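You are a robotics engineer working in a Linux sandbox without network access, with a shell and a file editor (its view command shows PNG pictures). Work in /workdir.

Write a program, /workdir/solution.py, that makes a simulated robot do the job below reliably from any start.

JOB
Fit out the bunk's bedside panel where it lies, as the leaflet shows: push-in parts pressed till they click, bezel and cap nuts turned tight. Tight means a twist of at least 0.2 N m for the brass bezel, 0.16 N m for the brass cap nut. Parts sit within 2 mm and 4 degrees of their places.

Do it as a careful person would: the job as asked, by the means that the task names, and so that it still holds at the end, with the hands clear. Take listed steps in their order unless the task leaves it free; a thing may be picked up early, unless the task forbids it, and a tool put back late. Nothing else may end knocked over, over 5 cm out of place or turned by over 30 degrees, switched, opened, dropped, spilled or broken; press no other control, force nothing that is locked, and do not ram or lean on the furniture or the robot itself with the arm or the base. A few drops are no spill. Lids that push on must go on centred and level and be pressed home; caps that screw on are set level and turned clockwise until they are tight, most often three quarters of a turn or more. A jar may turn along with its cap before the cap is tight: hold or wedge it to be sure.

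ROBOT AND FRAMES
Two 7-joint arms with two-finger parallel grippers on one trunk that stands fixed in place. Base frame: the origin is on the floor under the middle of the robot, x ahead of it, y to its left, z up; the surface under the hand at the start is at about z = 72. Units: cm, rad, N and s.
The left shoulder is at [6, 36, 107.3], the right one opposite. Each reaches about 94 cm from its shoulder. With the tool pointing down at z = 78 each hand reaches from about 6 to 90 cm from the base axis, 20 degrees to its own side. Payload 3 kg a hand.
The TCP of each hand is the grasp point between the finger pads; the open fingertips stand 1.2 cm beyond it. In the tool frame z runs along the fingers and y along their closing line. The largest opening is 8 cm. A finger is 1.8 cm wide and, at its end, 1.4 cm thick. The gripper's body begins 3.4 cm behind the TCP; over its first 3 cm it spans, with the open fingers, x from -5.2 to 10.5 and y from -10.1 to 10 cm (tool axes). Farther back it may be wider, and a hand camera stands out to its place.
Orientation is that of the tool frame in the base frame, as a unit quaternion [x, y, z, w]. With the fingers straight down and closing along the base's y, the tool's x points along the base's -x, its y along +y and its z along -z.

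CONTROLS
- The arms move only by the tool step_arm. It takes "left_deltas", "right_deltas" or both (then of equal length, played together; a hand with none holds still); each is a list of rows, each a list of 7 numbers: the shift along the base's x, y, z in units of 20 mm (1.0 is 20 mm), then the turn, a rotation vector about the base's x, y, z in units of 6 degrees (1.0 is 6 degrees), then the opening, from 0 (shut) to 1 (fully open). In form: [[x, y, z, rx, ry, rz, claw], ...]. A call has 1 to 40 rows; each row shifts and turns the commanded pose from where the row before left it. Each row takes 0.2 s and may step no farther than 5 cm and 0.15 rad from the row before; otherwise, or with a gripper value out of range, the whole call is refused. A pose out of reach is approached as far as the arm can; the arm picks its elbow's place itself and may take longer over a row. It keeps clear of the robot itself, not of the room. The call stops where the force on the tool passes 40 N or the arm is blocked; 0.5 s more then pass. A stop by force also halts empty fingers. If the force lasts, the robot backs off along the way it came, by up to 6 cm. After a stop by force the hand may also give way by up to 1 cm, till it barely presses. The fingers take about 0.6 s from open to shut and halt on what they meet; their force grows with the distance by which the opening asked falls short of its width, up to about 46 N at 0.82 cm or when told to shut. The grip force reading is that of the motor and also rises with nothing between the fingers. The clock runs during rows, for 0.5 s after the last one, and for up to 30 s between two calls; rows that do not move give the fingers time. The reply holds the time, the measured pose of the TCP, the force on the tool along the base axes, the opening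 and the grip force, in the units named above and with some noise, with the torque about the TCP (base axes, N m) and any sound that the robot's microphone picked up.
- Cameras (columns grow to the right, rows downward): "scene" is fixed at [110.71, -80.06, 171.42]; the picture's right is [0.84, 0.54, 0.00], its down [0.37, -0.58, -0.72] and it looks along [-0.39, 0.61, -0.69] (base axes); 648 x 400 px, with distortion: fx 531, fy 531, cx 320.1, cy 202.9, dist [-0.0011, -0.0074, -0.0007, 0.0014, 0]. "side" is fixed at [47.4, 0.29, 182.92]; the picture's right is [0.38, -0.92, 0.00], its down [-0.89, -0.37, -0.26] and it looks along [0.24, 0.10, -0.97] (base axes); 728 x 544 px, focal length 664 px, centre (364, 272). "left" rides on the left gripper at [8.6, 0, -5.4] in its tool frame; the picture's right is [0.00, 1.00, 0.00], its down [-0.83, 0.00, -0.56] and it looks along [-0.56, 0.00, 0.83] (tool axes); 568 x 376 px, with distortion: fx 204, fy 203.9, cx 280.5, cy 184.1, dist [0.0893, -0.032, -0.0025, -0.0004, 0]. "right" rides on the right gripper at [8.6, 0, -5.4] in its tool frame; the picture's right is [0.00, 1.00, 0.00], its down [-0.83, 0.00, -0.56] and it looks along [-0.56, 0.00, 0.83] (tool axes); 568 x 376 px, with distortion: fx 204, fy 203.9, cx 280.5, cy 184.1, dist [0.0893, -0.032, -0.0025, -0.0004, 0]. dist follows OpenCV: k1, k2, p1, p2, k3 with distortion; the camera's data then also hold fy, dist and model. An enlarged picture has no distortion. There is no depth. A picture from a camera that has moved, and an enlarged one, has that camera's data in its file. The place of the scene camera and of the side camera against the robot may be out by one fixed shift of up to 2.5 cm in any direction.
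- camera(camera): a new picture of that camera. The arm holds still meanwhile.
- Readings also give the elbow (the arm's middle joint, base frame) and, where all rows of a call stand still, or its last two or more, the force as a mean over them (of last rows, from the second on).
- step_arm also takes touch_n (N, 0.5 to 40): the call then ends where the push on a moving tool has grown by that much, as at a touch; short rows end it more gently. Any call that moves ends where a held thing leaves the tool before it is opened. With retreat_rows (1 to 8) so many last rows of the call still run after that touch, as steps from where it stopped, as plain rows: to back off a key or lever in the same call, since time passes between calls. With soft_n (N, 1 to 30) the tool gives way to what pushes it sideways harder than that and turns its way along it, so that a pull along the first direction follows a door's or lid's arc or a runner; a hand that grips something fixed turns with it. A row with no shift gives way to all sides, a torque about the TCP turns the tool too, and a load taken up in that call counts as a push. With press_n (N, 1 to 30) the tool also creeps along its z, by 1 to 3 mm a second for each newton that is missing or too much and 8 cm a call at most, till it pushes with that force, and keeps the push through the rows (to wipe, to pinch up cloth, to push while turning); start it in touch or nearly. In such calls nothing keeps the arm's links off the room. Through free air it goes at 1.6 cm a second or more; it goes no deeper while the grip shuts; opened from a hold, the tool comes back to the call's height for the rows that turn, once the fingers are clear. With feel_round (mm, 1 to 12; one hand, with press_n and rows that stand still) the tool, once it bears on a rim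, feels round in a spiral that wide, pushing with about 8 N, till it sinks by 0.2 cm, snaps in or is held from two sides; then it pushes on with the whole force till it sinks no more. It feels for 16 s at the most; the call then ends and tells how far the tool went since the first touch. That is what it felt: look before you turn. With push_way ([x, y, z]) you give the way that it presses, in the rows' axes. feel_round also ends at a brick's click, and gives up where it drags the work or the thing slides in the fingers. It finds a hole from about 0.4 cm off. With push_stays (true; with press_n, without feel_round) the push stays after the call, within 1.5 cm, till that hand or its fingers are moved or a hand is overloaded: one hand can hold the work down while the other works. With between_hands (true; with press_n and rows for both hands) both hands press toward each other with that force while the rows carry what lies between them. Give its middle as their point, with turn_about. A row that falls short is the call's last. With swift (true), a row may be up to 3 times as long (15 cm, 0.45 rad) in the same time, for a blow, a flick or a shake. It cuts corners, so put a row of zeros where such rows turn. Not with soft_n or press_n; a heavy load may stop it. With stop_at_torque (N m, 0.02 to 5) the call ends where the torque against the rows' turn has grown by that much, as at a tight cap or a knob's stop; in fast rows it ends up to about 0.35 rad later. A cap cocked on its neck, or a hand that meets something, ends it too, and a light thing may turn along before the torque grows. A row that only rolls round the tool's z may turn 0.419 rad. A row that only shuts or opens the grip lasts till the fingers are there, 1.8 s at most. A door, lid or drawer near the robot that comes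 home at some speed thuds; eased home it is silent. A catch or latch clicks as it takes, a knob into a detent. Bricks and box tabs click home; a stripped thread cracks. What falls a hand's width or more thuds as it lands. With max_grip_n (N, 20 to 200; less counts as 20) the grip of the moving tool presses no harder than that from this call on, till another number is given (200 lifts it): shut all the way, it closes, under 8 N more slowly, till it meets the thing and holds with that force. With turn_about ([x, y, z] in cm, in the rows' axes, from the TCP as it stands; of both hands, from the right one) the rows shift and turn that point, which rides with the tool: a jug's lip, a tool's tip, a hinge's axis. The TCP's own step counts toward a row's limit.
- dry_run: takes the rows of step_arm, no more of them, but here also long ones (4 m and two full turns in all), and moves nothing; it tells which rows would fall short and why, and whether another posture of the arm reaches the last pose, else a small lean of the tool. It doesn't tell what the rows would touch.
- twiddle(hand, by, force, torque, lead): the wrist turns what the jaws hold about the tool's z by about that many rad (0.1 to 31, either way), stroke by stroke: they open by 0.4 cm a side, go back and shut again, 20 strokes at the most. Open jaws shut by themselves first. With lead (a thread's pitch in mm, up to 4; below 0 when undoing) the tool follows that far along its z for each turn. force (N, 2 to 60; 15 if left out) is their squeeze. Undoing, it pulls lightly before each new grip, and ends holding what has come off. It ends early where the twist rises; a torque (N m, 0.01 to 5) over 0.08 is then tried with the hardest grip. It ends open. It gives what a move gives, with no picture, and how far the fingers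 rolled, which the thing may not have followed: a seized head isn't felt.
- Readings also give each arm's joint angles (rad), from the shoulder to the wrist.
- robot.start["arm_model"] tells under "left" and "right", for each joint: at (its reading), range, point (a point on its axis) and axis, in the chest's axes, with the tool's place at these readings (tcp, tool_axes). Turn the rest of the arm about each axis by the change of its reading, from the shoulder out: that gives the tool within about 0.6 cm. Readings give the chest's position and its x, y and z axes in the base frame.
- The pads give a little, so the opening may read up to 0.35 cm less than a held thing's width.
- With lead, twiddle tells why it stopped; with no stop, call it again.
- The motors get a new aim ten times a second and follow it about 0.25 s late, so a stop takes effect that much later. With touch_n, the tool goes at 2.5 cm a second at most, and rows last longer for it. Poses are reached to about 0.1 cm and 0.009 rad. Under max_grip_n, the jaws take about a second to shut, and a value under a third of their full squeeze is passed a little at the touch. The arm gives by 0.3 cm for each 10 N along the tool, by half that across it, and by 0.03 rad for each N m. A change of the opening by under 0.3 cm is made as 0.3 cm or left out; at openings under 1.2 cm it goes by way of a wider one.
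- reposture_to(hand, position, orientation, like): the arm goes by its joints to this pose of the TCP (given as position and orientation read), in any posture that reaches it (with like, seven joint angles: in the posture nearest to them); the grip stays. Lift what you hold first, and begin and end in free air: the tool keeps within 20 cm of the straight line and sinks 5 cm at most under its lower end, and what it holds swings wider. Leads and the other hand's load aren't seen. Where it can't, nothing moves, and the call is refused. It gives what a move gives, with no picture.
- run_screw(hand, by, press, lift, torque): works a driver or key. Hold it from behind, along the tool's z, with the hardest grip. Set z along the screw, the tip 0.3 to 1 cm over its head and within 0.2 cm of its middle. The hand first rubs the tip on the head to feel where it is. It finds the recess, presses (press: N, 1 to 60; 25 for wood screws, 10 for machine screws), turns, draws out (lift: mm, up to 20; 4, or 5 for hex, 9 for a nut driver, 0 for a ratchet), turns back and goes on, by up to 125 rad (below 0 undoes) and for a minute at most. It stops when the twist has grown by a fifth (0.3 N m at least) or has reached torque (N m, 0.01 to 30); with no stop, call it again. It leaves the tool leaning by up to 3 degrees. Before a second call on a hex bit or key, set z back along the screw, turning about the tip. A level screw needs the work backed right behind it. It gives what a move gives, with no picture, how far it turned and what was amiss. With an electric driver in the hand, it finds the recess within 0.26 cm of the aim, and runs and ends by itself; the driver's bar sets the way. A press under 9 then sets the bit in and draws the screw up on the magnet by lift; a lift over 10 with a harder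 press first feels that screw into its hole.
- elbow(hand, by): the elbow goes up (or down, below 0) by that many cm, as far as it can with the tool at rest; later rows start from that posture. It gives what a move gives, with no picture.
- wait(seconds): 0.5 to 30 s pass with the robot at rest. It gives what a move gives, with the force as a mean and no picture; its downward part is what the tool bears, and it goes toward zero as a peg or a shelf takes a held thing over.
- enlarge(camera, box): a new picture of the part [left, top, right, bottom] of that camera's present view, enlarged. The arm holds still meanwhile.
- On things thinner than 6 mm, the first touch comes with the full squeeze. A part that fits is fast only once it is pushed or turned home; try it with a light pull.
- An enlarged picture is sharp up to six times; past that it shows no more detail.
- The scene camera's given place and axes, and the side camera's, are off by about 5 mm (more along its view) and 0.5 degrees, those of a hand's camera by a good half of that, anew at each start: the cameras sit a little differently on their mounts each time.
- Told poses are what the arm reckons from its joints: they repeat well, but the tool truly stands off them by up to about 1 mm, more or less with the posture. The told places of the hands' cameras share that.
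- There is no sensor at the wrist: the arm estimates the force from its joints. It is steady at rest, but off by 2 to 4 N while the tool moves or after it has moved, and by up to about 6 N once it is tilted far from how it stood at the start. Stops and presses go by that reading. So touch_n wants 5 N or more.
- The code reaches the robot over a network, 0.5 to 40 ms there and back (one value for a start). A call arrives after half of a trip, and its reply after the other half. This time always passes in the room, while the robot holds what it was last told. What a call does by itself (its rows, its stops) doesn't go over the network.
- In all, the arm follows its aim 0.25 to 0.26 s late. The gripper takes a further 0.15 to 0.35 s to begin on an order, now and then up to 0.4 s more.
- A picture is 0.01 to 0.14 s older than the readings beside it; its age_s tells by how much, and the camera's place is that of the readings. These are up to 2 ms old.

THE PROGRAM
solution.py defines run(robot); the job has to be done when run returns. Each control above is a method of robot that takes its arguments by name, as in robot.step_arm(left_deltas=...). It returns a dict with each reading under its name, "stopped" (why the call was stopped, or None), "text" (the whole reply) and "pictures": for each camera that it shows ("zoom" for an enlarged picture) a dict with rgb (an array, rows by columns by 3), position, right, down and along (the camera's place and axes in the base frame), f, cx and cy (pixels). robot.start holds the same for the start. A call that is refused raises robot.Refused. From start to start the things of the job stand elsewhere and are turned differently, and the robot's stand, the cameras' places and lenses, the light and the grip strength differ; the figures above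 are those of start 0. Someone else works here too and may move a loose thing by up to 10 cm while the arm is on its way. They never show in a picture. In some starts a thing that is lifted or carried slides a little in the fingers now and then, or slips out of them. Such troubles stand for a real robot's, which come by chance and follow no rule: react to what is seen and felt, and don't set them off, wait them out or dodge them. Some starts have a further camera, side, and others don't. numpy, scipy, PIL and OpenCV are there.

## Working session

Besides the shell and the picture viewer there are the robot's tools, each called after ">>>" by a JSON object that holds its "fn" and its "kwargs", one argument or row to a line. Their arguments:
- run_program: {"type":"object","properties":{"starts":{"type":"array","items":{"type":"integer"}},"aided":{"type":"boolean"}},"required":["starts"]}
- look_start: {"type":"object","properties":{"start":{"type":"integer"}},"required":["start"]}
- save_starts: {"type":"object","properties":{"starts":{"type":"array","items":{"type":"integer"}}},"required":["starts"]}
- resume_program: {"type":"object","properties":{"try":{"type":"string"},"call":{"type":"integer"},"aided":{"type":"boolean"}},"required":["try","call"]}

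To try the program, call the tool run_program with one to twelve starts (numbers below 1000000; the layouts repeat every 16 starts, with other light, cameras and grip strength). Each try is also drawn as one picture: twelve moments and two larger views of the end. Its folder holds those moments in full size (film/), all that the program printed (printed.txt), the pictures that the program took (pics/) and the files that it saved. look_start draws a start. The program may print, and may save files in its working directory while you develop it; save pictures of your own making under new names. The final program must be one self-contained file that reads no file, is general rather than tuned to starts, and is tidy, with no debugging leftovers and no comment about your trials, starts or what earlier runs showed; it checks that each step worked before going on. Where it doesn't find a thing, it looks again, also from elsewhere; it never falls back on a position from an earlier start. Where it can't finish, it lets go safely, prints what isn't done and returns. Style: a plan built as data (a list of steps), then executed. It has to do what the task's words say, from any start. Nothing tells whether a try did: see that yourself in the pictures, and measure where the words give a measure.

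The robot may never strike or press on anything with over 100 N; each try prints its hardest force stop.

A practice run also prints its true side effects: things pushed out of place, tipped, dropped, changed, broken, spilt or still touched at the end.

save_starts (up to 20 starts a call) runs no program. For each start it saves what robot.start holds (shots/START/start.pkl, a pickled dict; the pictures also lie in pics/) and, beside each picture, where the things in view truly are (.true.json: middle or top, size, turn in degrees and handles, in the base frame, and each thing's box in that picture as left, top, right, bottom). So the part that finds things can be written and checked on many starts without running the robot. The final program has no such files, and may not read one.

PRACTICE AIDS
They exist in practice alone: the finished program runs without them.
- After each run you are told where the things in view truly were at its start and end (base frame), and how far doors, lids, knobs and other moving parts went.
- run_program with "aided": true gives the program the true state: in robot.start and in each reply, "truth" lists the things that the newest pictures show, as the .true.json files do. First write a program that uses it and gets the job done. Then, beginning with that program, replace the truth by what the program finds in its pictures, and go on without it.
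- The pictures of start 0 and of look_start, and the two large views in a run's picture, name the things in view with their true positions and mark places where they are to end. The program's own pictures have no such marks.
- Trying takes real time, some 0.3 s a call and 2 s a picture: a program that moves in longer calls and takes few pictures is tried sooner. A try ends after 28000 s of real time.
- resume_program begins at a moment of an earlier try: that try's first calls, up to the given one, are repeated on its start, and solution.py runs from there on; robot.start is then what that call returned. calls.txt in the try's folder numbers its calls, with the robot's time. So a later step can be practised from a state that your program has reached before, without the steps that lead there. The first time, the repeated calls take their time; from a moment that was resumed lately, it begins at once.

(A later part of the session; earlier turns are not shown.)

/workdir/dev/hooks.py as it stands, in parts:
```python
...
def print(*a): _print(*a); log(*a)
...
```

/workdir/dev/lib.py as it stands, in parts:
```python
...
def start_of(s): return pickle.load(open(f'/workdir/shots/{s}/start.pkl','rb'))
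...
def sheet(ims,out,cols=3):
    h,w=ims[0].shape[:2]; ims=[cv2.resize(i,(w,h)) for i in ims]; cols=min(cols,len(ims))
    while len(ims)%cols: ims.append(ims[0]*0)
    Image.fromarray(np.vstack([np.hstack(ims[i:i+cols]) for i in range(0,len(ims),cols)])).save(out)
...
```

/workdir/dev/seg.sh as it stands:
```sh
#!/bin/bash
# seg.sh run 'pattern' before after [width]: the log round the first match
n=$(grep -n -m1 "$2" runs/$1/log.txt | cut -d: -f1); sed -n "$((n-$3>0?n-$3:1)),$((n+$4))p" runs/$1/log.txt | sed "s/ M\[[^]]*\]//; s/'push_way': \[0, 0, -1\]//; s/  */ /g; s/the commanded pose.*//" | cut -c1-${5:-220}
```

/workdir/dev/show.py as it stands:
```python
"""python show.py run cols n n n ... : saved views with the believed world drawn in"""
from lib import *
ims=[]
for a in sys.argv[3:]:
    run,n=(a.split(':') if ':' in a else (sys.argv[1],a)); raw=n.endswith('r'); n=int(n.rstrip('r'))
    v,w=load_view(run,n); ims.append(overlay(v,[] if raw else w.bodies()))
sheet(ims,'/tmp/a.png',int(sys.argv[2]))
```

```bash
cd /workdir; dev/seg.sh 023_start5 "TROUBLE.*fell short" 9 6; echo; dev/seg.sh 023_start8 "TROUBLE.*fell short" 9 3;  grep "MOVE.*bezel" runs/023_start5/log.txt | head -2; grep "MOVE.*bracket" runs/023_start8/log.txt | head -3; echo; dev/seg.sh 023_start12 "TROUBLE.*40 N" 7 6
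```

```text
 #382 v126 l zoom2.5 
 fit ['brass bezel'] views[126] shift[-0. -0.05 -0.07] turn[-0.05 -0.01 0. ] q0.82 len1939 
 #383 617s l step2 -> [82.19 40.23 76.42] y-135.1 t-0.1 r-0.1 w6.79 F[2.8 2.3 0.4] 
 #384 619s l step5 {'touch_n': 10} -> [82.24 40.27 73.75] y-135.1 t-0.1 r-0.1 w6.79 F[1.4 2.3 1.7] 
 #385 620s l step4 -> [82.24 40.27 73.74] y-135.2 t-0.2 r-0.2 w5.70 F[1.6 2.2 1.8] 
 #386 621s l step2 -> [82.26 40.24 76.29] y-135.1 t-0.1 r-0.1 w5.69 F[ 2. -0.1 1.7] 
 #387 623s l step4 -> [82.19 40.26 83.9 ] y-135.1 t-0.2 r-0.2 w5.69 F[ 2.7 0.6 -1.7] 
 #388 627s l step24 -> [77.98 9.6 83.86] y9.6 t0.1 r0.3 w5.69 F[ 1.7 -0.5 -1.2] left hand out of reach, approached as far as the arm can: row 19 (row 19: joint 1 at its end (1 is at the shoulder); short by 0.9 cm and 0.0
 #389 628s l step6 -> [77.76 9.01 83.96] y13.6 t0.5 r0.1 w5.69 F[ 3. -0.1 -1.5] left hand out of reach, approached as far as the arm can: row 1 (row 1: joint 1 at its end (1 is at the shoulder); short by 1.0 cm and 0.052
TROUBLE in enter : the left arm fell short of a pose
RECOVER
 #390 629s l step3 -> [77.77 9.01 83.98] y13.4 t0.5 r0.1 w5.69 F[ 3. -0.1 -1.7] 
 #391 630s l step2 -> [77.76 8.98 86.04] y13.4 t0.5 r0.1 w5.69 F[ 1.7 0.2 -1. ] 
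 #392 631s l step7 -> [74.97 5.55 84.13] y-2.3 t0.6 r0.1 w5.69 F[4.1 2.3 1.1] left hand out of reach, approached as far as the arm can: row 3 (row 3: joint 1 at its end (1 is at the shoulder); short by 1.7 cm and 0.105 r
 #393 632s l step5 -> [74.57 5.1 83.89] y-4.8 t0.5 r0.1 w5.69 F[ 2.4 1.5 -0.6] left hand out of reach, approached as far as the arm can: row 1 (row 1: joint 1 at its end (1 is at the shoulder); short by 1.4 cm and 0.07 r
TROUBLE in recover : the left arm fell short of a pose

 #444 v137 l zoom3.8 
 fit ['right ledge bracket'] views[137] shift[-0. -0.03 -0.06] turn[-0.05 0.14 -0.08] q0.83 len2128 
 #445 825s l step2 -> [75.86 28.46 82.29] y-90.0 t-0.1 r-0.2 w7.49 F[ 0.4 0.1 -1. ] 
 #446 828s l step7 {'touch_n': 10} -> [75.87 28.47 78.3 ] y-90.0 t-0.1 r-0.2 w7.49 F[ 0.9 0.4 -0.1] 
 #447 829s l step4 -> [75.87 28.46 78.3 ] y-90.2 t0.2 r-0.1 w6.44 F[ 1.2 -0.5 0.1] 
 #448 830s l step2 -> [75.88 28.48 80.74] y-90.0 t0.2 r-0.1 w6.44 F[ 1. -0.4 -0.5] 
 #449 832s l step4 -> [75.84 28.46 87.85] y-90.0 t0.2 r-0.1 w6.44 F[-1.1 -0.1 -2.1] 
 #450 835s l step13 -> [65.39 -2.86 87.88] y-90.3 t-0.2 r0.3 w6.44 F[ 1.8 0.5 -0.5] left hand out of reach, approached as far as the arm can: row 12 (row 12: joint 1 at its end (1 is at the shoulder); short by 0.7 cm and
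 #451 835s l step2 -> [65.35 -2.8 87.95] y-89.9 t-0.2 r0.3 w6.44 F[ 1.8 0.5 -0.5] left hand out of reach, approached as far as the arm can: row 1 (row 1: joint 1 at its end (1 is at the shoulder); short by 0.6 cm and 0.0
TROUBLE in enter : the left arm fell short of a pose
RECOVER
 #452 836s l step3 -> [65.35 -2.8 87.95] y-89.9 t-0.2 r0.3 w6.44 F[ 2.1 0.6 -0.5] 
 #453 837s l step2 -> [65.35 -2.79 89.95] y-89.9 t-0.2 r0.2 w6.44 F[ 1.3 -0.4 -0.1] 
MOVE brass bezel l g[0.  0.  1.8] w5.80 | [82.32 40.19 73.83] y-135.0 t-0.1 r-0.0 -> SEAT [76.95  1.98 77.28] y45.0 t-0.0 r-0.0 cost 6.7
MOVE left ledge bracket l g[0.  0.  4.5] w6.50 | [75.89 38.56 78.37] y-90.1 t-0.0 r0.0 -> SEAT [65.21 16.54 79.63] y-90.0 t-0.0 r-0.0 cost 4.7
MOVE right ledge bracket l g[-0.  -0.   4.5] w6.50 | [75.88 28.56 78.37] y-90.1 t-0.0 r0.0 -> SEAT [65.21 -3.46 79.63] y-90.0 t-0.0 r-0.0 cost 4.8
MOVE right ledge bracket l g[-0.   0.   4.5] w6.50 | [75.84 28.54 78.25] y-90.1 t0.1 r-0.1 -> SEAT [65.21 -3.46 79.63] y-90.0 t-0.0 r-0.0 cost 4.8

MOVE book bar r g[-3. 0. 1.6] w1.80 | [56.97 4.99 73.56] y92.5 t0.0 r-0.0 -> put [ 68.56 -34. 73.58] y150.0 t0.0 r0.0 cost 11.3
 #469 819s l step18 -> [44.88 51.9 99.93] y-30.0 t0.3 r-0.2 w7.97 F[0.4 0. 1.7] 
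 #470 820s l step2 -> [ 45.02 52.05 100.04] y-30.0 t-0.3 r0.2 w7.97 F[-0.3 -0.2 1.5] 
 #471 824s r step17 -> [56.92 5.01 80.62] y92.4 t0.3 r0.2 w7.97 F[-2.4 1.2 -0.4] 
 #472 v143 r zoom1.5 
 fit ['book bar'] views[143] shift[-0.03 0.03 -0.01] turn[ 0.08 0. -0.03] q0.93 len922 
 #473 826s r step3 -> [56.91 4.85 76.21] y92.7 t-0.3 r0.0 w5.48 F[-4. -0.6 0.1] stopped in row 3 (right hand): the force on the tool passed its limit at 40 N (the readings are from after the stop); 
TROUBLE in carry : the right arm was stopped: stopped in row 3 (right hand): the force on the tool passed its limit at 40 N (the readings are from after the stop); 
RECOVER
 #474 827s r step3 -> [57.04 4.86 76.32] y92.7 t-0.3 r0.0 w2.78 F[-1.7 0. -1.2] 
 #475 828s r step3 -> [57.04 4.86 76.31] y92.7 t-0.3 r0.0 w2.78 F[-1.8 0. -1.1] 
FORGET book bar [56.81 8.01 72.46]
 #476 829s r step3 -> [57.05 4.89 84.26] y92.7 t-0.3 r0.0 w2.78 F[-1.5 -0.7 1. ] 
 #477 831s r step2 -> [57.04 4.88 84.26] y92.7 t-0.3 r0.0 w7.99 F[-2.3 -0.4 0.8] 
```

```bash
cd /workdir; python - <<'EOF'
import pickle, numpy as np
np.set_printoptions(precision=3,suppress=True,linewidth=200)
D=pickle.load(open('shots/0/start.pkl','rb'))
for h in ('left','right'):
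    m=D['arm_model'][h]
    print(h, m.keys() if isinstance(m,dict) else type(m))
    for j in (m['joints'] if 'joints' in m else m): print('  ',j)
import glob
for run in ('023_start5','023_start8','023_start2'):
    for n in range(0,19):
        try: d=pickle.load(open(f'runs/{run}/s{n}.state','rb'))
        except: continue
        r=d['readings']; print(run,n,np.array(r['left_position']),np.array(r['left_joint angles']),np.array(r['left_elbow']))
EOF
sed -n '388,389p' runs/023_start5/calls.txt | cut -c1-200; grep -m1 "joint 1" runs/023_start8/log.txt | cut -c1-900; cat dev/kin.py | head -40
```

```text
left dict_keys(['at', 'range', 'point', 'axis', 'slides', 'tcp', 'tool_axes'])
   at
   range
   point
   axis
   slides
   tcp
   tool_axes
right dict_keys(['at', 'range', 'point', 'axis', 'slides', 'tcp', 'tool_axes'])
   at
   range
   point
   axis
   slides
   tcp
   tool_axes
023_start5 0 [ 44.98  51.9  100.  ] [-0.525 -0.288  0.138  2.58   0.056  0.846 -0.955] [  5.6   34.51 139.89]
023_start5 1 [44.97 51.92 99.99] [-0.525 -0.288  0.136  2.58   0.056  0.846 -0.955] [  5.6   34.51 139.89]
023_start5 2 [76.84  1.97 80.8 ] [ 0.517  1.134 -0.124  0.958  0.127  1.042  1.19 ] [ 34.38  20.98 113.22]
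023_start5 3 [45.03 52.03 99.99] [-0.044 -0.298 -0.347  2.573 -0.134  0.857 -0.813] [  4.    38.7  139.79]
023_start5 4 [45.03 52.02 99.99] [-0.044 -0.298 -0.347  2.573 -0.134  0.857 -0.813] [  4.    38.7  139.79]
023_start5 5 [45.03 51.95 99.97] [ 0.042 -0.311 -0.431  2.576 -0.171  0.853 -0.78 ] [  3.6   39.59 139.71]
023_start5 6 [76.89  1.96 82.03] [ 0.595  1.129 -0.272  0.96   0.283  1.072  1.122] [ 33.71  19.91 113.61]
023_start5 7 [45.06 52.08 99.96] [ 0.199 -0.333 -0.592  2.569 -0.232  0.867 -0.737] [  3.1   41.3  139.41]
023_start5 8 [76.76  1.87 82.3 ] [ 0.785  1.227 -0.672  0.923  0.681  1.171  1.005] [ 32.2   16.99 111.81]
023_start5 9 [ 45.05  51.95 100.01] [ 0.693 -0.564 -1.059  2.543 -0.593  0.984 -0.456] [  0.19  50.1  136.21]
023_start8 0 [45.01 51.95 99.9 ] [-0.572 -0.283  0.183  2.574  0.077  0.852 -0.974] [  5.91  34.2  139.89]
023_start8 1 [45.   51.96 99.91] [-0.572 -0.283  0.183  2.574  0.075  0.852 -0.974] [  5.91  34.2  139.89]
023_start8 2 [76.85 11.98 80.78] [ 0.262  0.962  0.087  1.279 -0.08   0.897 -0.951] [ 35.41  27.4  118.69]
023_start8 3 [ 45.02  52.02 100.  ] [-0.171 -0.29  -0.216  2.576 -0.093  0.848 -0.843] [  4.4   37.52 139.9 ]
023_start8 4 [ 44.94  51.94 100.  ] [-0.962 -0.337  0.572  2.574  0.241  0.866 -1.093] [  7.4   30.19 139.4 ]
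023_start8 5 [ 44.94  51.94 100.08] [ 0.691 -0.578 -1.059  2.548 -0.607  0.988 -0.452] [ -0.11  50.38 135.99]
023_start8 6 [76.79 12.02 81.73] [ 2.827 -1.318 -2.042  1.213 -1.141  1.237 -0.808] [ 38.32  38.79 111.59]
023_start8 7 [45.02 52.04 99.97] [ 0.937 -0.906 -1.236  2.499 -0.906  1.227 -0.236] [ -1.48  59.31 128.89]
023_start8 8 [76.91 12.   82.42] [ 2.829 -1.311 -2.035  1.208 -1.14   1.25  -0.545] [ 38.2   38.71 111.89]
023_start8 9 [ 45.02  52.05 100.09] [ 0.956 -0.944 -1.237  2.494 -0.937  1.264 -0.215] [ -1.49  60.1  128.  ]
023_start8 10 [77.03 12.07 82.84] [ 2.787 -1.395 -1.899  1.21  -1.299  1.328 -1.927] [ 38.29  39.61 110.2 ]
023_start8 11 [65.08 16.69 86.44] [ 2.402 -1.141 -1.855  1.852 -1.216  1.208 -0.579] [ 33.31  50.21 118.41]
023_start2 0 [45.06 51.91 99.98] [-0.572 -0.29   0.187  2.58   0.07   0.843 -0.965] [  5.8   34.   139.91]
023_start2 1 [ 45.02  51.94 100.01] [-0.572 -0.29   0.185  2.58   0.07   0.843 -0.963] [  5.8   34.   139.91]
023_start2 2 [76.76 17.1  80.9 ] [ 0.134  0.911  0.168  1.379 -0.173  0.862 -1.222] [ 35.48  30.6  120.29]
023_start2 3 [76.92  0.66 81.47] [ 0.293  1.237  0.38   0.791 -0.401  1.183 -2.562] [ 36.1   23.7  110.39]
023_start2 4 [ 45.04  51.92 100.13] [-0.372 -0.284 -0.017  2.576  0.     0.852 -0.915] [  5.12  35.8  139.91]
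023_start2 5 [ 45.04  51.93 100.12] [-0.37  -0.284 -0.019  2.576  0.     0.85  -0.915] [  5.12  35.8  139.91]
023_start2 6 [76.81 17.19 82.06] [ 0.185  0.881  0.096  1.393 -0.093  0.86  -1.265] [ 34.91  29.78 121.1 ]
023_start2 7 [44.93 52.07 99.99] [-0.187 -0.291 -0.206  2.581 -0.073  0.841 -0.86 ] [  4.4   37.39 139.9 ]
023_start2 8 [76.99 17.09 82.48] [ 0.063  0.902  0.265  1.37  -0.274  0.902 -1.169] [ 35.52  31.98 120.6 ]
023_start2 9 [ 44.96  52.03 100.05] [-0.401 -0.283  0.012  2.574  0.     0.853 -0.911] [  5.2   35.61 139.9 ]
023_start2 10 [77.01 17.12 82.84] [-0.021  0.92   0.377  1.361 -0.363  0.927 -1.796] [ 35.8   33.58 120.29]
023_start2 11 [65.15 21.57 86.48] [-0.079  0.494  0.328  1.984 -0.23   0.712 -1.183] [ 28.    35.12 131.42]
023_start2 12 [65.21  1.78 86.49] [ 0.227  0.688  0.346  1.66  -0.286  0.838 -0.885] [ 30.8   27.4  126.81]
023_start2 13 [63.25 14.27 84.37] [ 0.026  0.548  0.344  1.97  -0.265  0.674 -1.031] [ 29.01  32.6  130.2 ]
023_start2 14 [45.02 51.9  99.96] [-0.426 -0.281  0.042  2.576  0.01   0.85  -0.916] [  5.39  35.3  139.9 ]
023_start2 15 [67.18 21.69 87.32] [-0.216  0.555  0.476  1.902 -0.347  0.77  -1.703] [ 29.19  37.2  130.28]
023_start2 16 [ 44.97  52.05 100.06] [-0.586 -0.288  0.195  2.574  0.075  0.853 -0.972] [  5.9  34.  139.9]
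023_start2 17 [ 44.97  52.04 100.06] [-0.585 -0.288  0.194  2.574  0.073  0.853 -0.972] [  5.9  34.  139.9]
023_start2 18 [ 44.97  52.06 100.08] [-0.581 -0.288  0.19   2.574  0.073  0.853 -0.97 ] [  5.9  34.  139.9]
388 627.1 s step_arm
389 627.8 s step_arm
   #450 835s l step13  -> [65.39 -2.86 87.88] y-90.3 t-0.2 r0.3 w6.44 F[ 1.8  0.5 -0.5] M[-0.02  0.15 -0.02] left hand out of reach, approached as far as the arm can: row 12 (row 12: joint 1 at its end (1 is at the shoulder); short by 0.7 cm and 0.0 rad)
import pickle, numpy as np
from scipy.spatial.transform import Rotation as Rot
class Arm:
    def __init__(s, m, chest=(0,0,107.3)):
        s.at=np.array(m['at']); s.lo,s.hi=np.array(m['range']).T
        s.pt=np.array(m['point'])+chest; s.ax=np.array(m['axis']); s.ax/=np.linalg.norm(s.ax,axis=1)[:,None]
        s.tcp=np.array(m['tcp'])+chest; s.R=np.array(m['tool_axes']).T
    def fk(s,q):
        R=np.eye(3); t=np.zeros(3); A=[];P=[]
        Rs=Rot.from_rotvec(s.ax*(q-s.at)[:,None]).as_matrix()
        for i in range(7):
            A.append(R@s.ax[i]); P.append(R@s.pt[i]+t)
            t=t+R@(s.pt[i]-Rs[i]@s.pt[i]); R=R@Rs[i]
        p=R@s.tcp+t; A=np.array(A);P=np.array(P)
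        return p,R@s.R,np.vstack([np.cross(A,p-P).T,A.T*20]),P
    def ik(s,p,R,q,it=100):
        q=np.array(q,float)
        for _ in range(it):
            c,C,J,_P=s.fk(q)
            e=np.r_[p-c,20*Rot.from_matrix(R@C.T).as_rotvec()]
            n=np.linalg.norm(e)
            if n<0.01: break
            if n>6: e*=6/n
            q=np.clip(q+J.T@np.linalg.solve(J@J.T+1.0*np.eye(6),e),s.lo,s.hi)
        return q,n
if __name__=='__main__':
    import sys; sys.path.insert(0,'dev')
    from xlib import *
    d=pickle.load(open('shots/0/start.pkl','rb'))
    A=Arm(d['arm_model']['right'])
    for z in (73,78,82,88,95,102):
        out=[]
        for tilt in (0,5,10,15,20,30,45):
            q=A.at.copy()
            for x in np.arange(70,105,0.25):
                q,n=A.ik(np.array([x,-36,z]),down(0,tilt),q)
                if n>0.05: break
            out.append(x-6.25)
        print(z,out)
    # panel features from the enlarged side picture
```

```bash
cd /workdir/dev; python - <<'EOF'
from lib import *
ims=[start_of(s)['pictures']['scene']['rgb'] for s in (0,1,6,9)]
sheet(ims,'/tmp/a.png',2)
D=start_of(0)['arm_model']
print(np.array(D['left']['range']).T, np.array(D['left']['axis']), np.array(D['right']['axis']))
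EOF
```

```text
[[-2.862 -1.728 -2.862  0.105 -2.862 -0.576 -3.648]
 [ 2.862  1.728  2.862  3.037  2.862  3.124  2.077]] [[ 0.     0.    -1.   ]
 [ 0.008  1.     0.   ]
 [ 0.262 -0.002 -0.965]
 [ 0.091  0.996  0.022]
 [-0.781  0.057  0.622]
 [ 0.073  0.997 -0.   ]
 [-0.     0.     1.   ]] [[ 0.     0.     1.   ]
 [-0.376  0.927  0.   ]
 [ 0.16   0.065  0.985]
 [-0.436  0.9    0.011]
 [ 0.68   0.338 -0.65 ]
 [-0.445  0.896 -0.   ]
 [ 0.001  0.    -1.   ]]
```

View /tmp/a.png

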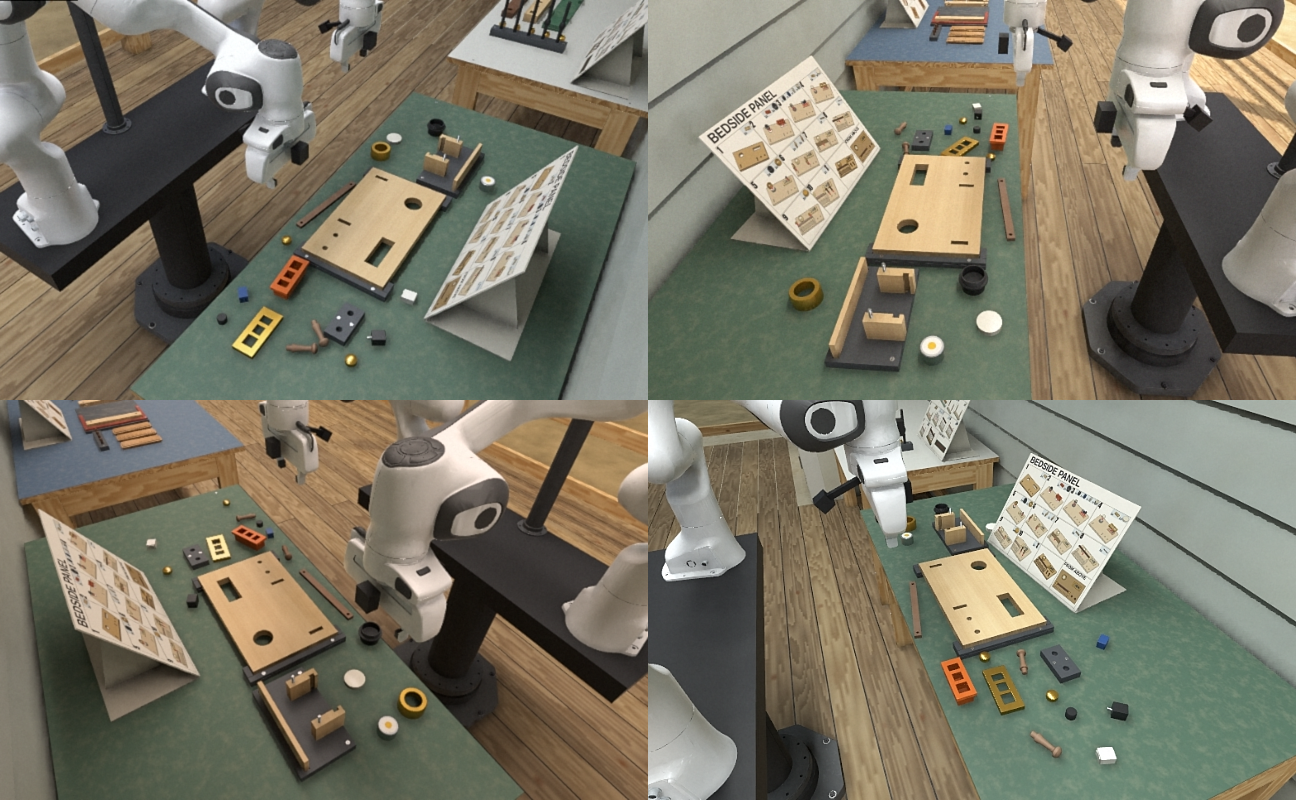

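```bash
cd /workdir; dev/seg.sh 023_start7 "TROUBLE.*opal" 4 14; grep "identify.*opal" runs/023_start7/log.txt | head -3 | cut -c1-200; echo; dev/seg.sh 023_start11 "TROUBLE.*peg is not" 4 0;  dev/seg.sh 023_start11 "TROUBLE.*peg did not" 26 24 200
```

```text
 fit ['opal lens'] views[113] shift[ 0.17 -0. 0.03] turn[-0.01 -0.06 -0. ] q0.96 len1129 
 #331 536s l step3 -> [90.24 35.65 75.37] y-12.3 t18.6 r0.2 w5.60 F[-0.1 -1.3 0.1] 
 #332 v114 l zoom4.5 
 fit ['opal lens'] views[114] shift[0. 0. 0.] turn[0. 0. 0.] q0.00 len0 
TROUBLE in sight : the opal lens is not where it was
RECOVER
 #333 537s l step3 -> [90.25 35.63 75.39] y-12.3 t18.6 r0.2 w5.60 F[-0.1 -1.4 0.1] 
 #334 538s l step3 -> [90.25 35.63 75.38] y-12.3 t18.6 r0.2 w5.60 F[ 0. -1.4 0.1] 
FORGET opal lens [90.63 35.55 72.66]
 #335 539s l step3 -> [90.19 35.66 83.43] y-12.3 t18.6 r0.2 w5.60 F[-0.6 -1.9 -0.5] 
 #336 541s l step2 -> [90.2 35.67 83.42] y-12.3 t18.6 r0.2 w8.01 F[-0.6 -1.9 -0.8] 
 #337 v115 l zoom1.0 
 #338 v116 l zoom4.5 
 identify white 17 at[91.14 35.44 72. ]: opal lens [90.52 35.59 72.63] up[-0. 0. 1.] x0 z-16 score35.7 cover0.85 q0.97 sight0.99 good=True 0.3s
MOVE opal lens l g[-0.32 0.04 1.9 ] w4.60 | [90.2 35.62 73.87] y-6.3 t18.7 r0.0 -> put [70.58 14.78 77.05] y-111.3 t18.8 r-0.0 cost 14.9 ROUGH
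 #339 544s l step2 -> [90.2 35.65 80.85] y-6.2 t18.9 r-0.1 w8.01 F[-0.1 -1.7 0.1] 
 #340 v117 l zoom4.3 
 fit ['opal lens'] views[117] shift[-0.01 0.03 -0.03] turn[0.02 0.08 0. ] q0.95 len1197 
 #341 546s l step3 -> [90.19 35.6 75.35] y-6.3 t18.7 r0.3 w5.60 F[-0.3 -2.7 0.6] 
      identify white 18 at[91.25 35.24 72.  ]: opal lens [90.46 35.55 72.63] up[-0.  0.  1.] x0 z-17 score33.0 cover0.80 q0.86 sight0.99 good=True 2.0s
      identify white 17 at[91.14 35.44 72.  ]: opal lens [90.52 35.59 72.63] up[-0.  0.  1.] x0 z-16 score35.7 cover0.85 q0.97 sight0.99 good=True 0.3s
      identify white 17 at[91.23 35.51 72.  ]: opal lens [90.54 35.6  72.65] up[-0.  0.  1.] x-0 z-22 score34.4 cover0.81 q0.95 sight0.99 good=True 0.3s

 #568 1282s r step2 -> [ 80.5 -31.2 81.86] y-106.9 t-57.5 r0.2 w3.20 F[-1.5 0. -0.2] 
 #569 1286s r step14 -> [ 80.88 -30.55 85.76] y-60.4 t0.1 r0.2 w7.99 F[-1.6 -0.1 -1.2] 
 #570 v155 r zoom4.8 
 fit ['peg'] views[155] shift[-0.63 -0.03 -0. ] turn[ 0.02 -0.06 0. ] q0.13 len1147 
TROUBLE in sight : the peg is not where it was
 #605 1354s r step2 -> [ 80.68 -31.09 79.99] y-105.1 t-62.7 r-0.1 w2.02 F[-0.6 1.7 -0.2] 
 #606 1355s r step6 {'touch_n': 8} -> [ 80.66 -31.1 79.58] y-105.3 t-62.7 r-0.1 w2.02 F[-2. 1.7 1.7] stopped in row 3 (right hand): TOUCH; 
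 #607 1357s r step8 {'press_n': 8, , 'soft_n': 3} -> [ 80.68 -31.12 79.58] y-105.1 t-62.7 r-0.1 w2.02 F[-3.6 1.7 7.7] 
 #608 1358s r step5 {'touch_n': 8} -> [ 80.73 -31.12 79.56] y-105.2 t-62.9 r-0.1 w2.02 F[-1.5 1.3 0.8] stopped in row 3 (right hand): TOUCH; 
 #609 1375s r step4 {'press_n': 10, 'feel_round': 3, } -> [ 80.56 -31.2 79.32] y-105.9 t-62.6 r0.8 w2.02 F[ 2.9 -0.3 7. ] the right tool went since the first touch: [-0.16, -0.08, -0.25]
 #610 1377s r step6 {'press_n': 3, , 'soft_n': 3} -> [ 80.44 -31.19 79.31] y-105.2 t-62.6 r0.4 w2.02 F[ 1.2 -0.3 3.2] 
 #611 1378s r step2 -> [ 80.39 -31.11 80.56] y-105.5 t-62.7 r-0.2 w2.02 F[0.3 0.9 0.6] 
 #612 1379s r step2 -> [ 80.38 -31.12 82.68] y-105.5 t-62.6 r-0.1 w2.02 F[-2.1 0.7 0.2] 
 #613 1380s r step2 -> [ 80.69 -31.1 82.66] y-105.5 t-62.7 r-0.2 w2.02 F[-1.3 1. 0.2] 
 #614 1381s r step2 -> [ 80.66 -31.1 82.22] y-105.1 t-62.9 r0.5 w2.02 F[-1.2 1. 0.1] 
 #615 v164 r zoom4.7 
 fit ['peg'] views[164] shift[ 0.11 -0. 0.02] turn[0.06 0.46 0.1 ] q0.37 len1215 
 fit ['peg'] views[164] shift[ 0.25 -0.01 -0.03] turn[0.02 3.02 0.03] q0.53 len1155 
 fit ['peg block'] views[164] shift[0.1 0.06 0. ] turn[-0. 0. 0.] q0.54 len45 
 #616 1382s r step2 -> [ 80.75 -31.02 80.15] y-105.0 t-59.5 r0.2 w2.02 F[-1.7 0.4 0.5] 
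 #617 v165 r zoom4.5 
 fit ['peg'] views[165] shift[-0.02 -0.01 -0. ] turn[-0. 0.05 -0.02] q0.52 len1069 
 fit ['peg'] views[165] shift[-0. -0.02 -0.05] turn[ 0.05 -2.42 0.08] q0.52 len1220 
 fit ['peg block'] views[165] shift[0. 0. 0.] turn[0. 0. 0.] q0.00 len69 
 #618 1384s r step2 -> [ 80.8 -31.1 79.8] y-105.7 t-59.8 r-0.4 w2.02 F[ 0. 0.1 -0.2] 
 #619 1385s r step6 {'touch_n': 8} -> [ 80.79 -31.1 79.34] y-105.4 t-59.9 r0.3 w2.02 F[-0.9 2.1 1.1] stopped in row 4 (right hand): TOUCH; 
 #620 1387s r step8 {'press_n': 8, , 'soft_n': 3} -> [ 80.83 -31.11 79.34] y-105.3 t-60.2 r0.3 w2.02 F[-3. 2.5 7.3] 
 #621 1389s r step5 {'touch_n': 8} -> [ 80.89 -31.08 79.33] y-105.5 t-59.9 r-0.1 w2.02 F[ 1.1 -0.4 0.7] stopped in row 3 (right hand): TOUCH; 
 #622 1406s r step4 {'press_n': 10, 'feel_round': 3, } -> [ 80.65 -31.27 78.95] y-105.0 t-59.7 r0.4 w2.02 F[ 0.2 -1.2 6.2] the right tool went since the first touch: [-0.23, -0.15, -0.37]
 #623 1407s r step6 {'press_n': 3, , 'soft_n': 3} -> [ 80.55 -31.2 78.95] y-104.5 t-59.7 r0.5 w2.02 F[0.2 0.4 2.5] 
 #624 1408s r step2 -> [ 80.48 -31.15 80.39] y-104.5 t-59.6 r0.3 w2.02 F[-0.8 0.9 -0.2] 
TROUBLE in enter : the peg did not go into its hole
RECOVER
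 #625 1410s r step3 -> [ 80.48 -31.15 80.39] y-104.5 t-59.6 r0.3 w2.02 F[-0.7 1. -0.2] 
 #626 1410s r step2 -> [ 80.52 -31.19 82.46] y-104.8 t-59.4 r0.1 w2.02 F[-2.5 0.1 0.5] 
 #627 1417s r step30 -> [ 66.01 -34.93 82.41] y90.1 t27.1 r0.1 w2.02 F[-1. 0.4 -1.1] 
 #628 1418s r step4 -> [ 66.08 -34.88 75.15] y90.2 t27.8 r-0.0 w2.02 F[0. 0.1 0.3] 
 #629 1419s r step2 -> [ 66.04 -34.93 74.4 ] y90.3 t27.0 r-0.1 w2.02 F[-0.3 -1. -1.2] 
 #630 1421s r step5 {'touch_n': 7} -> [ 66.08 -34.88 73.85] y89.8 t27.4 r-0.5 w2.02 F[ 0.1 -0.9 0.2] stopped in row 5 (right hand): TOUCH; 
 #631 1422s r step2 {'touch_n': 7} -> [ 66.08 -34.89 73.84] y90.1 t27.7 r-0.2 w2.02 F[-1.3 -0.6 0.4] stopped in row 2 (right hand): TOUCH; 
 let go at [ -5.98 -25.7 -2.35] tilt87.1
 #632 1423s r step3 -> [ 66.08 -34.9 73.84] y90.1 t27.7 r-0.2 w3.20 F[-1.3 -0.6 0.6] 
 #633 1424s r step2 -> [ 66.14 -34.88 76.85] y90.0 t27.5 r-0.2 w3.20 F[-0.6 0.7 -1.8] 
MOVE peg r g[0.7 0. 4. ] w1.23 | [ 66.05 -33.14 73.69] y-90.0 t-42.1 r0.0 -> block [ 80.5 -35.96 76.4 ] y59.7 t45.0 r-0.0 cost 13.9
 #634 1430s r step2 -> [ 66.13 -34.86 80.5 ] y90.0 t27.5 r-0.2 w3.20 F[-0.9 0.6 0.5] 
 #635 1436s r step26 -> [ 66.04 -33.12 80.78] y-90.0 t-42.1 r0.2 w7.99 F[-1.1 0. -2.4] 
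 #636 v166 r zoom3.6 
 fit ['peg'] views[166] shift[ 0.21 -0.61 0.01] turn[ 0.01 -0. -1.48] q0.87 len1066 
 #637 1438s r step3 -> [ 66.31 -33.79 76.35] y-91.5 t-42.3 r-0.0 w3.20 F[-0.4 0.6 0.6] 
 #638 v167 r zoom2.8 
 fit ['peg'] views[167] shift[-0.01 -0.02 -0.01] turn[ 0.04 -0. -0.08] q0.86 len1137 
 #639 1439s r step2 -> [ 66.24 -33.72 75.97] y-91.5 t-42.3 r-0.0 w3.20 F[ 1.4 0.3 -1.6] 
 #640 1441s r step4 {'touch_n': 10} -> [ 66.19 -33.79 73.67] y-91.5 t-42.3 r-0.0 w3.20 F[-1.2 1.4 -2.6] 
 #641 1442s r step4 -> [ 66.19 -33.79 73.68] y-91.6 t-42.2 r-0.1 w1.08 F[-1.4 1.4 -2.6] 
 #642 1443s r step2 -> [ 66.21 -33.82 76.18] y-91.8 t-41.9 r-0.3 w1.08 F[-0.3 -0.1 -0.4] 
 #643 1445s r step3 -> [ 66.25 -33.83 80.88] y-91.7 t-41.9 r-0.3 w1.08 F[-1.5 -0.1 1.5] 
```

```bash
cd /workdir; grep -n "MOVE peg\|TROUBLE\|identify.*peg\|FORGET\|entered\|let go" runs/023_start11/log.txt | sed -n '/MOVE peg/,$p' | cut -c1-200 | head -40; cd dev; python show.py 023_start11 3 023_start7:114r 153 154 155 164 165
```

```text
927:MOVE peg r g[0.7 0.  6.3] w2.20 | [ 65.47 -38.48  73.82] y15.0 t27.1 r-0.0 -> block [ 80.69 -31.23  78.7 ] y-105.3 t-60.0 r0.0 cost 14.9
991:      entered [  8.9  -26.68  -2.36] tilt0.7 room True
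994:      let go at [  8.89 -26.74  -3.45] tilt0.7
997:MOVE peg r g[-0.   0.   6.3] w2.20 | [ 80.88 -30.55  78.7 ] y-60.3 t-0.0 r0.0 -> SEAT [ 65.83 -13.48  80.05] y90.0 t-0.0 r-0.0 cost 6.2
1002:TROUBLE in sight : the peg is not where it was
1006:FORGET peg [ 80.25 -30.58  75.69]
1011:      identify brown 13 at[ 81.42 -27.6   72.64]: peg [ 80.82 -27.75  74.76] up[1.   0.   0.05] x-113 z67 score14.7 cover0.71 q0.45 sight0.99 good=True 1.0s
1012:MOVE peg r g[0.7 0.  6.3] w2.20 | [ 88.4  -29.18  73.81] y63.7 t27.1 r0.0 -> block [ 80.69 -31.23  78.7 ] y-105.3 t-60.0 r0.0 cost 16.7
1081:TROUBLE in enter : the peg did not go into its hole
1090:      let go at [ -5.98 -25.7   -2.35] tilt87.1
1093:MOVE peg r g[0.7 0.  4. ] w1.23 | [ 66.05 -33.14  73.69] y-90.0 t-42.1 r0.0 -> block [ 80.5  -35.96  76.4 ] y59.7 t45.0 r-0.0 cost 13.9
1122:      entered [  8.08 -31.8   -2.62] tilt0.9 room True
1127:      let go at [  8.08 -31.81  -2.62] tilt0.9
1130:MOVE peg r g[-0.   0.   6.3] w2.20 | [ 80.85 -35.35  78.7 ] y-75.3 t-0.0 r0.0 -> SEAT [ 65.83 -13.48  80.05] y90.0 t-0.0 r-0.0 cost 6.2
1155:      entered [-6.24 -9.9  -0.97] tilt0.0 room True
1158:      let go at [-6.16 -9.81 -1.35] tilt0.7
1170:MOVE peg r g[0.8 0.  3.3] w6.60 | [ 80.81 -27.78  75.56] y-22.6 t0.0 r2.8 -> put [ 66.05 -41.45  73.76] y150.0 t-0.0 r2.9 cost 20.9
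1174:TROUBLE in sight : the peg is not where it was
1178:FORGET peg [ 80.66 -27.73  74.76]
1183:      identify brown 11 at[ 81.42 -27.7   72.71]: peg [ 81.23 -27.94  72.96] up[1.   0.   0.05] x-115 z65 score12.0 cover0.79 q0.48 sight0.74 good=True 0.9s
1184:MOVE peg r g[0.7 0.  5.9] w2.20 | [ 82.32 -25.62  73.79] y64.7 t17.9 r-0.0 -> put [ 66.03 -38.92  73.79] y90.0 t17.9 r-0.0 cost 23.5
1188:TROUBLE in sight : the peg is not where it was
1192:FORGET peg [ 81.31 -27.87  72.97]
1197:      identify brown 15 at[ 80.94 -27.06  72.6 ]: peg [ 80.63 -27.36  72.96] up[1.   0.   0.05] x-133 z47 score11.3 cover0.73 q0.44 sight0.70 good=True 0.9s
1198:MOVE peg r g[ 0.7  -0.19  3.42] w6.64 | [ 80.55 -27.17  73.66] y120.6 t-0.0 r-0.0 -> put [ 66.22 -41.57  73.66] y-16.7 t-0.0 r0.0 cost 23.5 ROUGH
1202:TROUBLE in sight : the peg is not where it was
1206:FORGET peg [ 80.27 -27.1   72.97]
1211:      identify brown 11 at[ 80.45 -26.93  72.47]: peg [ 80.34 -27.26  72.96] up[ 1.   -0.    0.05] x-138 z42 score9.7 cover0.72 q0.36 sight0.79 good=False 0.5s
1220:      identify brown 10 at[ 81.5  -27.39  72.61]: peg [ 81.19 -27.82  72.96] up[1.   0.   0.05] x-117 z63 score11.7 cover0.78 q0.50 sight0.72 good=True 1.0s
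1221:MOVE peg r g[ 0.85 -0.01  5.74] w2.22 | [ 82.25 -25.68  73.93] y60.2 t0.0 r-0.0 -> put [ 67.23 -43.55  73.93] y-63.0 t0.0 r0.0 cost 23.5 ROUGH
1225:TROUBLE in sight : the peg is not where it was
1229:FORGET peg [ 80.9  -27.51  72.96]
1234:      identify brown 11 at[ 81.02 -27.16  72.59]: peg [ 80.86 -27.32  72.96] up[ 1.   -0.    0.05] x-129 z51 score10.7 cover0.72 q0.46 sight0.72 good=True 1.0s
1235:MOVE peg r g[0.88 0.04 5.27] w2.22 | [ 82.1  -25.85  73.94] y54.6 t-0.0 r-0.0 -> put [ 67.03 -39.84  73.93] y63.6 t0.0 r-0.0 cost 24.3 ROUGH
1242:TROUBLE in sight : the peg is not where it was
1246:FORGET peg [ 80.69 -27.5   72.92]
1251:      identify brown 11 at[ 81.19 -27.06  72.59]: peg [ 80.97 -27.57  72.96] up[ 1.   -0.    0.05] x-123 z57 score9.9 cover0.77 q0.41 sight0.68 good=True 1.0s
1252:MOVE peg r g[0.85 0.02 5.74] w2.22 | [ 82.29 -25.57  73.93] y60.4 t-0.0 r-0.0 -> put [ 67.21 -43.57  73.93] y-56.7 t0.0 r0.0 cost 23.8 ROUGH
1259:TROUBLE in sight : the peg is not where it was
1263:FORGET peg [ 80.8  -27.63  72.92]
```

View /tmp/a.png

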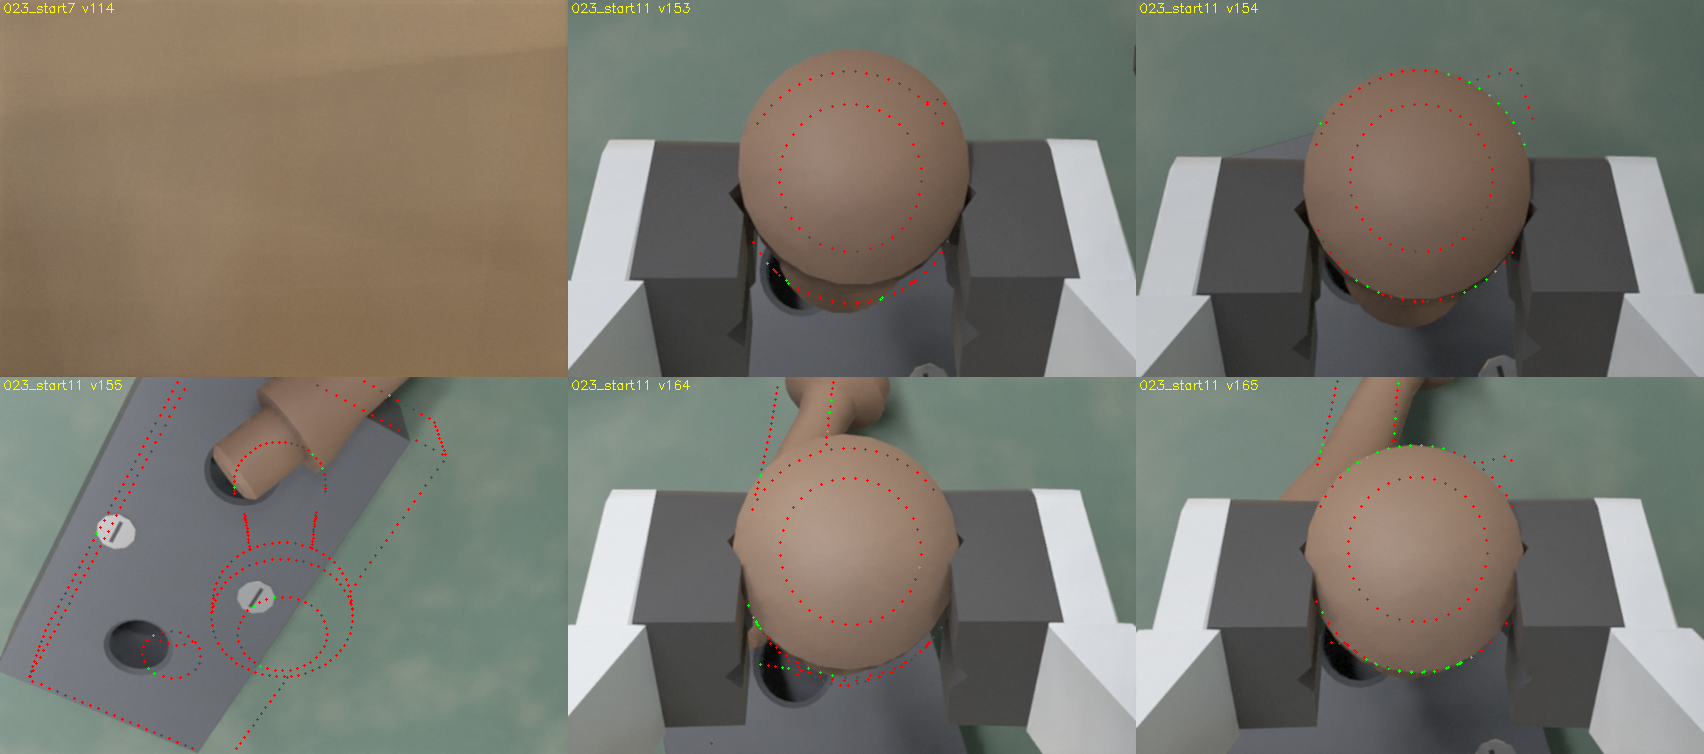

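```bash
cd /workdir; grep "peg\b" runs/023_start14/log.txt | grep "MOVE" | cut -c1-200; sed -n '/MOVE peg.*SEAT/,$p' runs/023_start14/log.txt | grep "press_n\|touch_n\|seated\|entered\|PRESS\|heard\|40 N\|let go\|TROUBLE" | sed "s/ M\[[^]]*\]//; s/'push_way': \[0, 0, -1\]//; s/  */ /g; s/the commanded pose.*//; s/stopped in row//" | cut -c1-150 | head -24; echo; for s in 2 4 6 11 12; do echo == $s;  sed -n '/STEP 16/,$p' runs/023_start$s/log.txt | grep -A9 "entered \[ *-6" | grep "press_n': [23]0\|step6  \|heard\|entered\|40 N" | sed "s/ M\[[^]]*\]//; s/'push_way': \[0, 0, -1\]//; s/  */ /g; s/the commanded pose.*//; s/stopped in row//" | cut -c1-130; done
```

```text
MOVE peg r g[ 0.7 -0.   6.3] w2.20 | [ 68.54 -43.48  73.87] y47.9 t27.2 r0.0 -> block [ 79.93 -31.28  78.76] y-104.9 t-60.0 r0.0 cost 14.1
MOVE peg r g[ 0.  -0.   6.3] w2.20 | [ 80.11 -30.6   78.76] y-59.9 t-0.0 r0.0 -> SEAT [ 65.85 -13.54  80.11] y44.9 t-0.0 r-0.0 cost 6.2
MOVE peg r g[-0.  -0.   6.3] w2.20 | [ 66.05 -13.48  80.38] y30.3 t-2.1 r0.4 -> SEAT [ 65.85 -13.54  80.11] y44.9 t-0.0 r-0.0 cost 6.2
 #664 1544s r step4 {'touch_n': 10} -> [ 80.19 -30.73 78.86] y-59.7 t-0.5 r0.1 w3.24 F[ 0.9 -2.3 0.4] 
 #674 1558s r step6 {'touch_n': 8} -> [ 66.1 -13.2 80.67] y44.9 t-0.4 r0.2 w2.02 F[ 2. -0.3 2.1]  6 (right hand): TOUCH; 
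 entered [-5.94 -9.75 -0.81] tilt0.3 room True
 #675 1560s r step9 {'press_n': 20, , 'soft_n': 6} -> [ 66.27 -13.1 80.6 ] y45.0 t0.0 r0.0 w2.02 F[ 0.3 -1.1 20. ] 
 #676 1562s r step6 {'press_n': 30, , 'soft_n': 6} -> [ 66.33 -13.11 80.55] y45.0 t0.2 r-0.1 w2.02 F[-2.5 -3.5 29.5] 
 #677 1565s r step13 {'press_n': 30, } -> [ 66.33 -13.1 80.52] y44.9 t0.3 r-0.1 w2.02 F[-3.7 -3.7 31.9] 
 #679 1568s r step6 {'press_n': 3, , 'soft_n': 3} -> [ 66.33 -13.1 80.5 ] y45.0 t0.3 r-0.1 w2.02 F[-0.7 -1.5 3. ] 
 let go at [-5.63 -9.62 -0.98] tilt0.5
 seated False [-5.85 -9.69 -1.05] tilt0.9 []
PRESS peg
 #687 1578s r step5 {'touch_n': 8} -> [ 65.94 -13.5 82.26] y0.3 t-0.1 r0.0 w0.00 F[ 1.5 -0.8 1. ]  4 (right hand): TOUCH; 
 #688 1580s r step9 {'press_n': 20, , 'soft_n': 6} -> [ 66.08 -13.47 82.23] y0.3 t0.5 r0.2 w0.00 F[-0.1 -2.6 20.1] 
 #689 1582s r step6 {'press_n': 30, , 'soft_n': 6} -> [ 66.14 -13.43 82.2 ] y-0.2 t0.7 r0.1 w0.00 F[-4.4 -1.7 30.5] 
 #690 1585s r step13 {'press_n': 30, } -> [ 66.13 -13.43 82.2 ] y-0.2 t0.7 r0.1 w0.00 F[-4.6 -1.4 30.8] 
 #691 1587s r step7 -> [ 66.28 -13.42 82.16] y-0.2 t0.8 r0.1 w1.01 F[ 1. -0.6 2.2]  6 (right hand): the force on the tool passed its limit at 40 N (th
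 #692 1588s r step6 {'press_n': 3, , 'soft_n': 3} -> [ 66.28 -13.42 82.18] y-0.2 t0.8 r0.1 w0.00 F[ 0.3 -1.2 3.8] 
 seated False [-6.02 -9.95 -1.03] tilt1.0 []
PRESS peg
 #698 1595s r step5 {'touch_n': 8} -> [ 65.91 -13.48 82.19] y0.3 t-0.2 r0.1 w0.00 F[ 0.1 -0.8 0.3]  5 (right hand): TOUCH; 
 #699 1597s r step9 {'press_n': 20, , 'soft_n': 6} -> [ 66.09 -13.4 82.17] y0.3 t0.2 r0.3 w0.00 F[-2.4 -0.6 20.8] 
 #700 1599s r step6 {'press_n': 30, , 'soft_n': 6} -> [ 66.13 -13.38 82.15] y0.3 t0.5 r0.3 w0.00 F[-4.5 -0.2 29.8] 
 #701 1602s r step13 {'press_n': 30, } -> [ 66.13 -13.39 82.15] y0.3 t0.5 r0.3 w0.00 F[-5.2 -0.4 31.4] 
 #703 1605s r step6 {'press_n': 3, , 'soft_n': 3} -> [ 66.26 -13.38 82.12] y0.3 t0.6 r0.3 w0.00 F[ 0.9 -1.9 2.6] 
 seated False [ -6.19 -10.02 -1. ] tilt2.1 []

== 2
 entered [ -6.19 -10.04 -0.87] tilt0.3 room True
 #642 1550s r step9 {'press_n': 20, , 'soft_n': 6} -> [65.92 -3.44 79.99] y105.2 t0.3 r0.1 w1.98 F[-1.7 -3.4 20.1] heard: snap
 entered [ -6.14 -15.17 -0.94] tilt0.1 room True
 #700 1636s r step9 {'press_n': 20, , 'soft_n': 6} -> [66.03 -8.57 79.98] y-44.6 t-0.8 r-0.1 w2.04 F[-2.9 -3.4 20.7] heard: snap
== 4
 entered [ -6.12 -10.01 -0.74] tilt0.1 room True
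 #543 1242s r step9 {'press_n': 20, , 'soft_n': 6} -> [65.96 -3.38 80.32] y105.4 t-0.2 r0.3 w2.04 F[-6.2 -0.5 21.1] 
 #544 1244s r step6 {'press_n': 30, , 'soft_n': 6} -> [66.03 -3.37 80.05] y105.3 t-0.1 r-0.5 w2.04 F[-6. -1.8 29.7] 
 #545 1247s r step13 {'press_n': 30, } -> [66.04 -3.38 80.03] y105.4 t-0.1 r-0.6 w2.04 F[-6.4 -1.9 29.9] 
 entered [ -6.11 -15.03 -0.73] tilt0.3 room True
 #617 1363s r step9 {'press_n': 20, , 'soft_n': 6} -> [66.14 -8.47 80.37] y-44.8 t-0.1 r-1.2 w2.00 F[-5.6 -1.4 20.6] 
 #618 1365s r step6 {'press_n': 30, , 'soft_n': 6} -> [66.16 -8.46 80.35] y-44.8 t-0.1 r-0.9 w2.00 F[-5.6 -0.6 30.6] 
 #619 1368s r step13 {'press_n': 30, } -> [66.14 -8.49 79.98] y-44.8 t0.1 r-0.7 w2.00 F[-6.7 -2. 30.2] heard: snap
== 6
 entered [-6.14 -9.85 -0.87] tilt0.1 room True
 #622 1383s r step9 {'press_n': 20, , 'soft_n': 6} -> [ 66.05 -23.18 80.37] y44.9 t-0.1 r0.6 w2.00 F[-2.9 -0.3 19.3] 
 #623 1385s r step6 {'press_n': 30, , 'soft_n': 6} -> [ 66.11 -23.15 80.34] y44.9 t0.2 r0.3 w2.00 F[-4. -0.7 28.5] 
 #624 1388s r step13 {'press_n': 30, } -> [ 66.02 -23.22 79.96] y44.9 t0.1 r0.3 w2.00 F[-5.4 -1.8 29.3] heard: snap
 entered [ -6.14 -15.07 -0.86] tilt0.4 room True
 #690 1513s r step9 {'press_n': 20, , 'soft_n': 6} -> [ 65.91 -28.45 79.97] y-59.9 t-0.5 r-0.1 w2.03 F[-5.4 -1.2 19.8] heard: snap
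== 11
 entered [-6.24 -9.9 -0.97] tilt0.0 room True
 #676 1503s r step9 {'press_n': 20, , 'soft_n': 6} -> [ 65.87 -13.27 79.96] y90.0 t-0.6 r0.9 w2.02 F[-6.5 -2.1 19.6] heard: snap
 entered [ -6.23 -14.89 -0.76] tilt0.2 room True
 #814 1710s r step9 {'press_n': 20, , 'soft_n': 6} -> [ 65.93 -18.31 80.01] y89.6 t-1.0 r0.8 w2.02 F[-6.3 -3. 17.7] heard: snap
== 12
 entered [-6.2 -9.88 -0.68] tilt0.3 room True
 #645 1400s r step9 {'press_n': 20, , 'soft_n': 6} -> [ 65.98 -13.28 80.48] y44.7 t0.4 r-0.4 w2.05 F[-4.9 -1.1 20.1] 
 #646 1402s r step6 {'press_n': 30, , 'soft_n': 6} -> [ 66.11 -13.28 80.45] y44.6 t0.7 r-0.7 w2.05 F[-6.7 -2.8 30.8] 
 #647 1405s r step13 {'press_n': 30, } -> [ 66.14 -13.31 80.43] y44.6 t0.7 r-0.7 w2.05 F[-5.8 -2.6 29. ] 
 entered [ -6.19 -14.99 -0.84] tilt0.2 room True
 #726 1529s r step9 {'press_n': 20, , 'soft_n': 6} -> [ 65.86 -18.52 80.01] y-60.5 t0.1 r0.1 w2.00 F[-6.5 -3. 20.5] heard: snap
```

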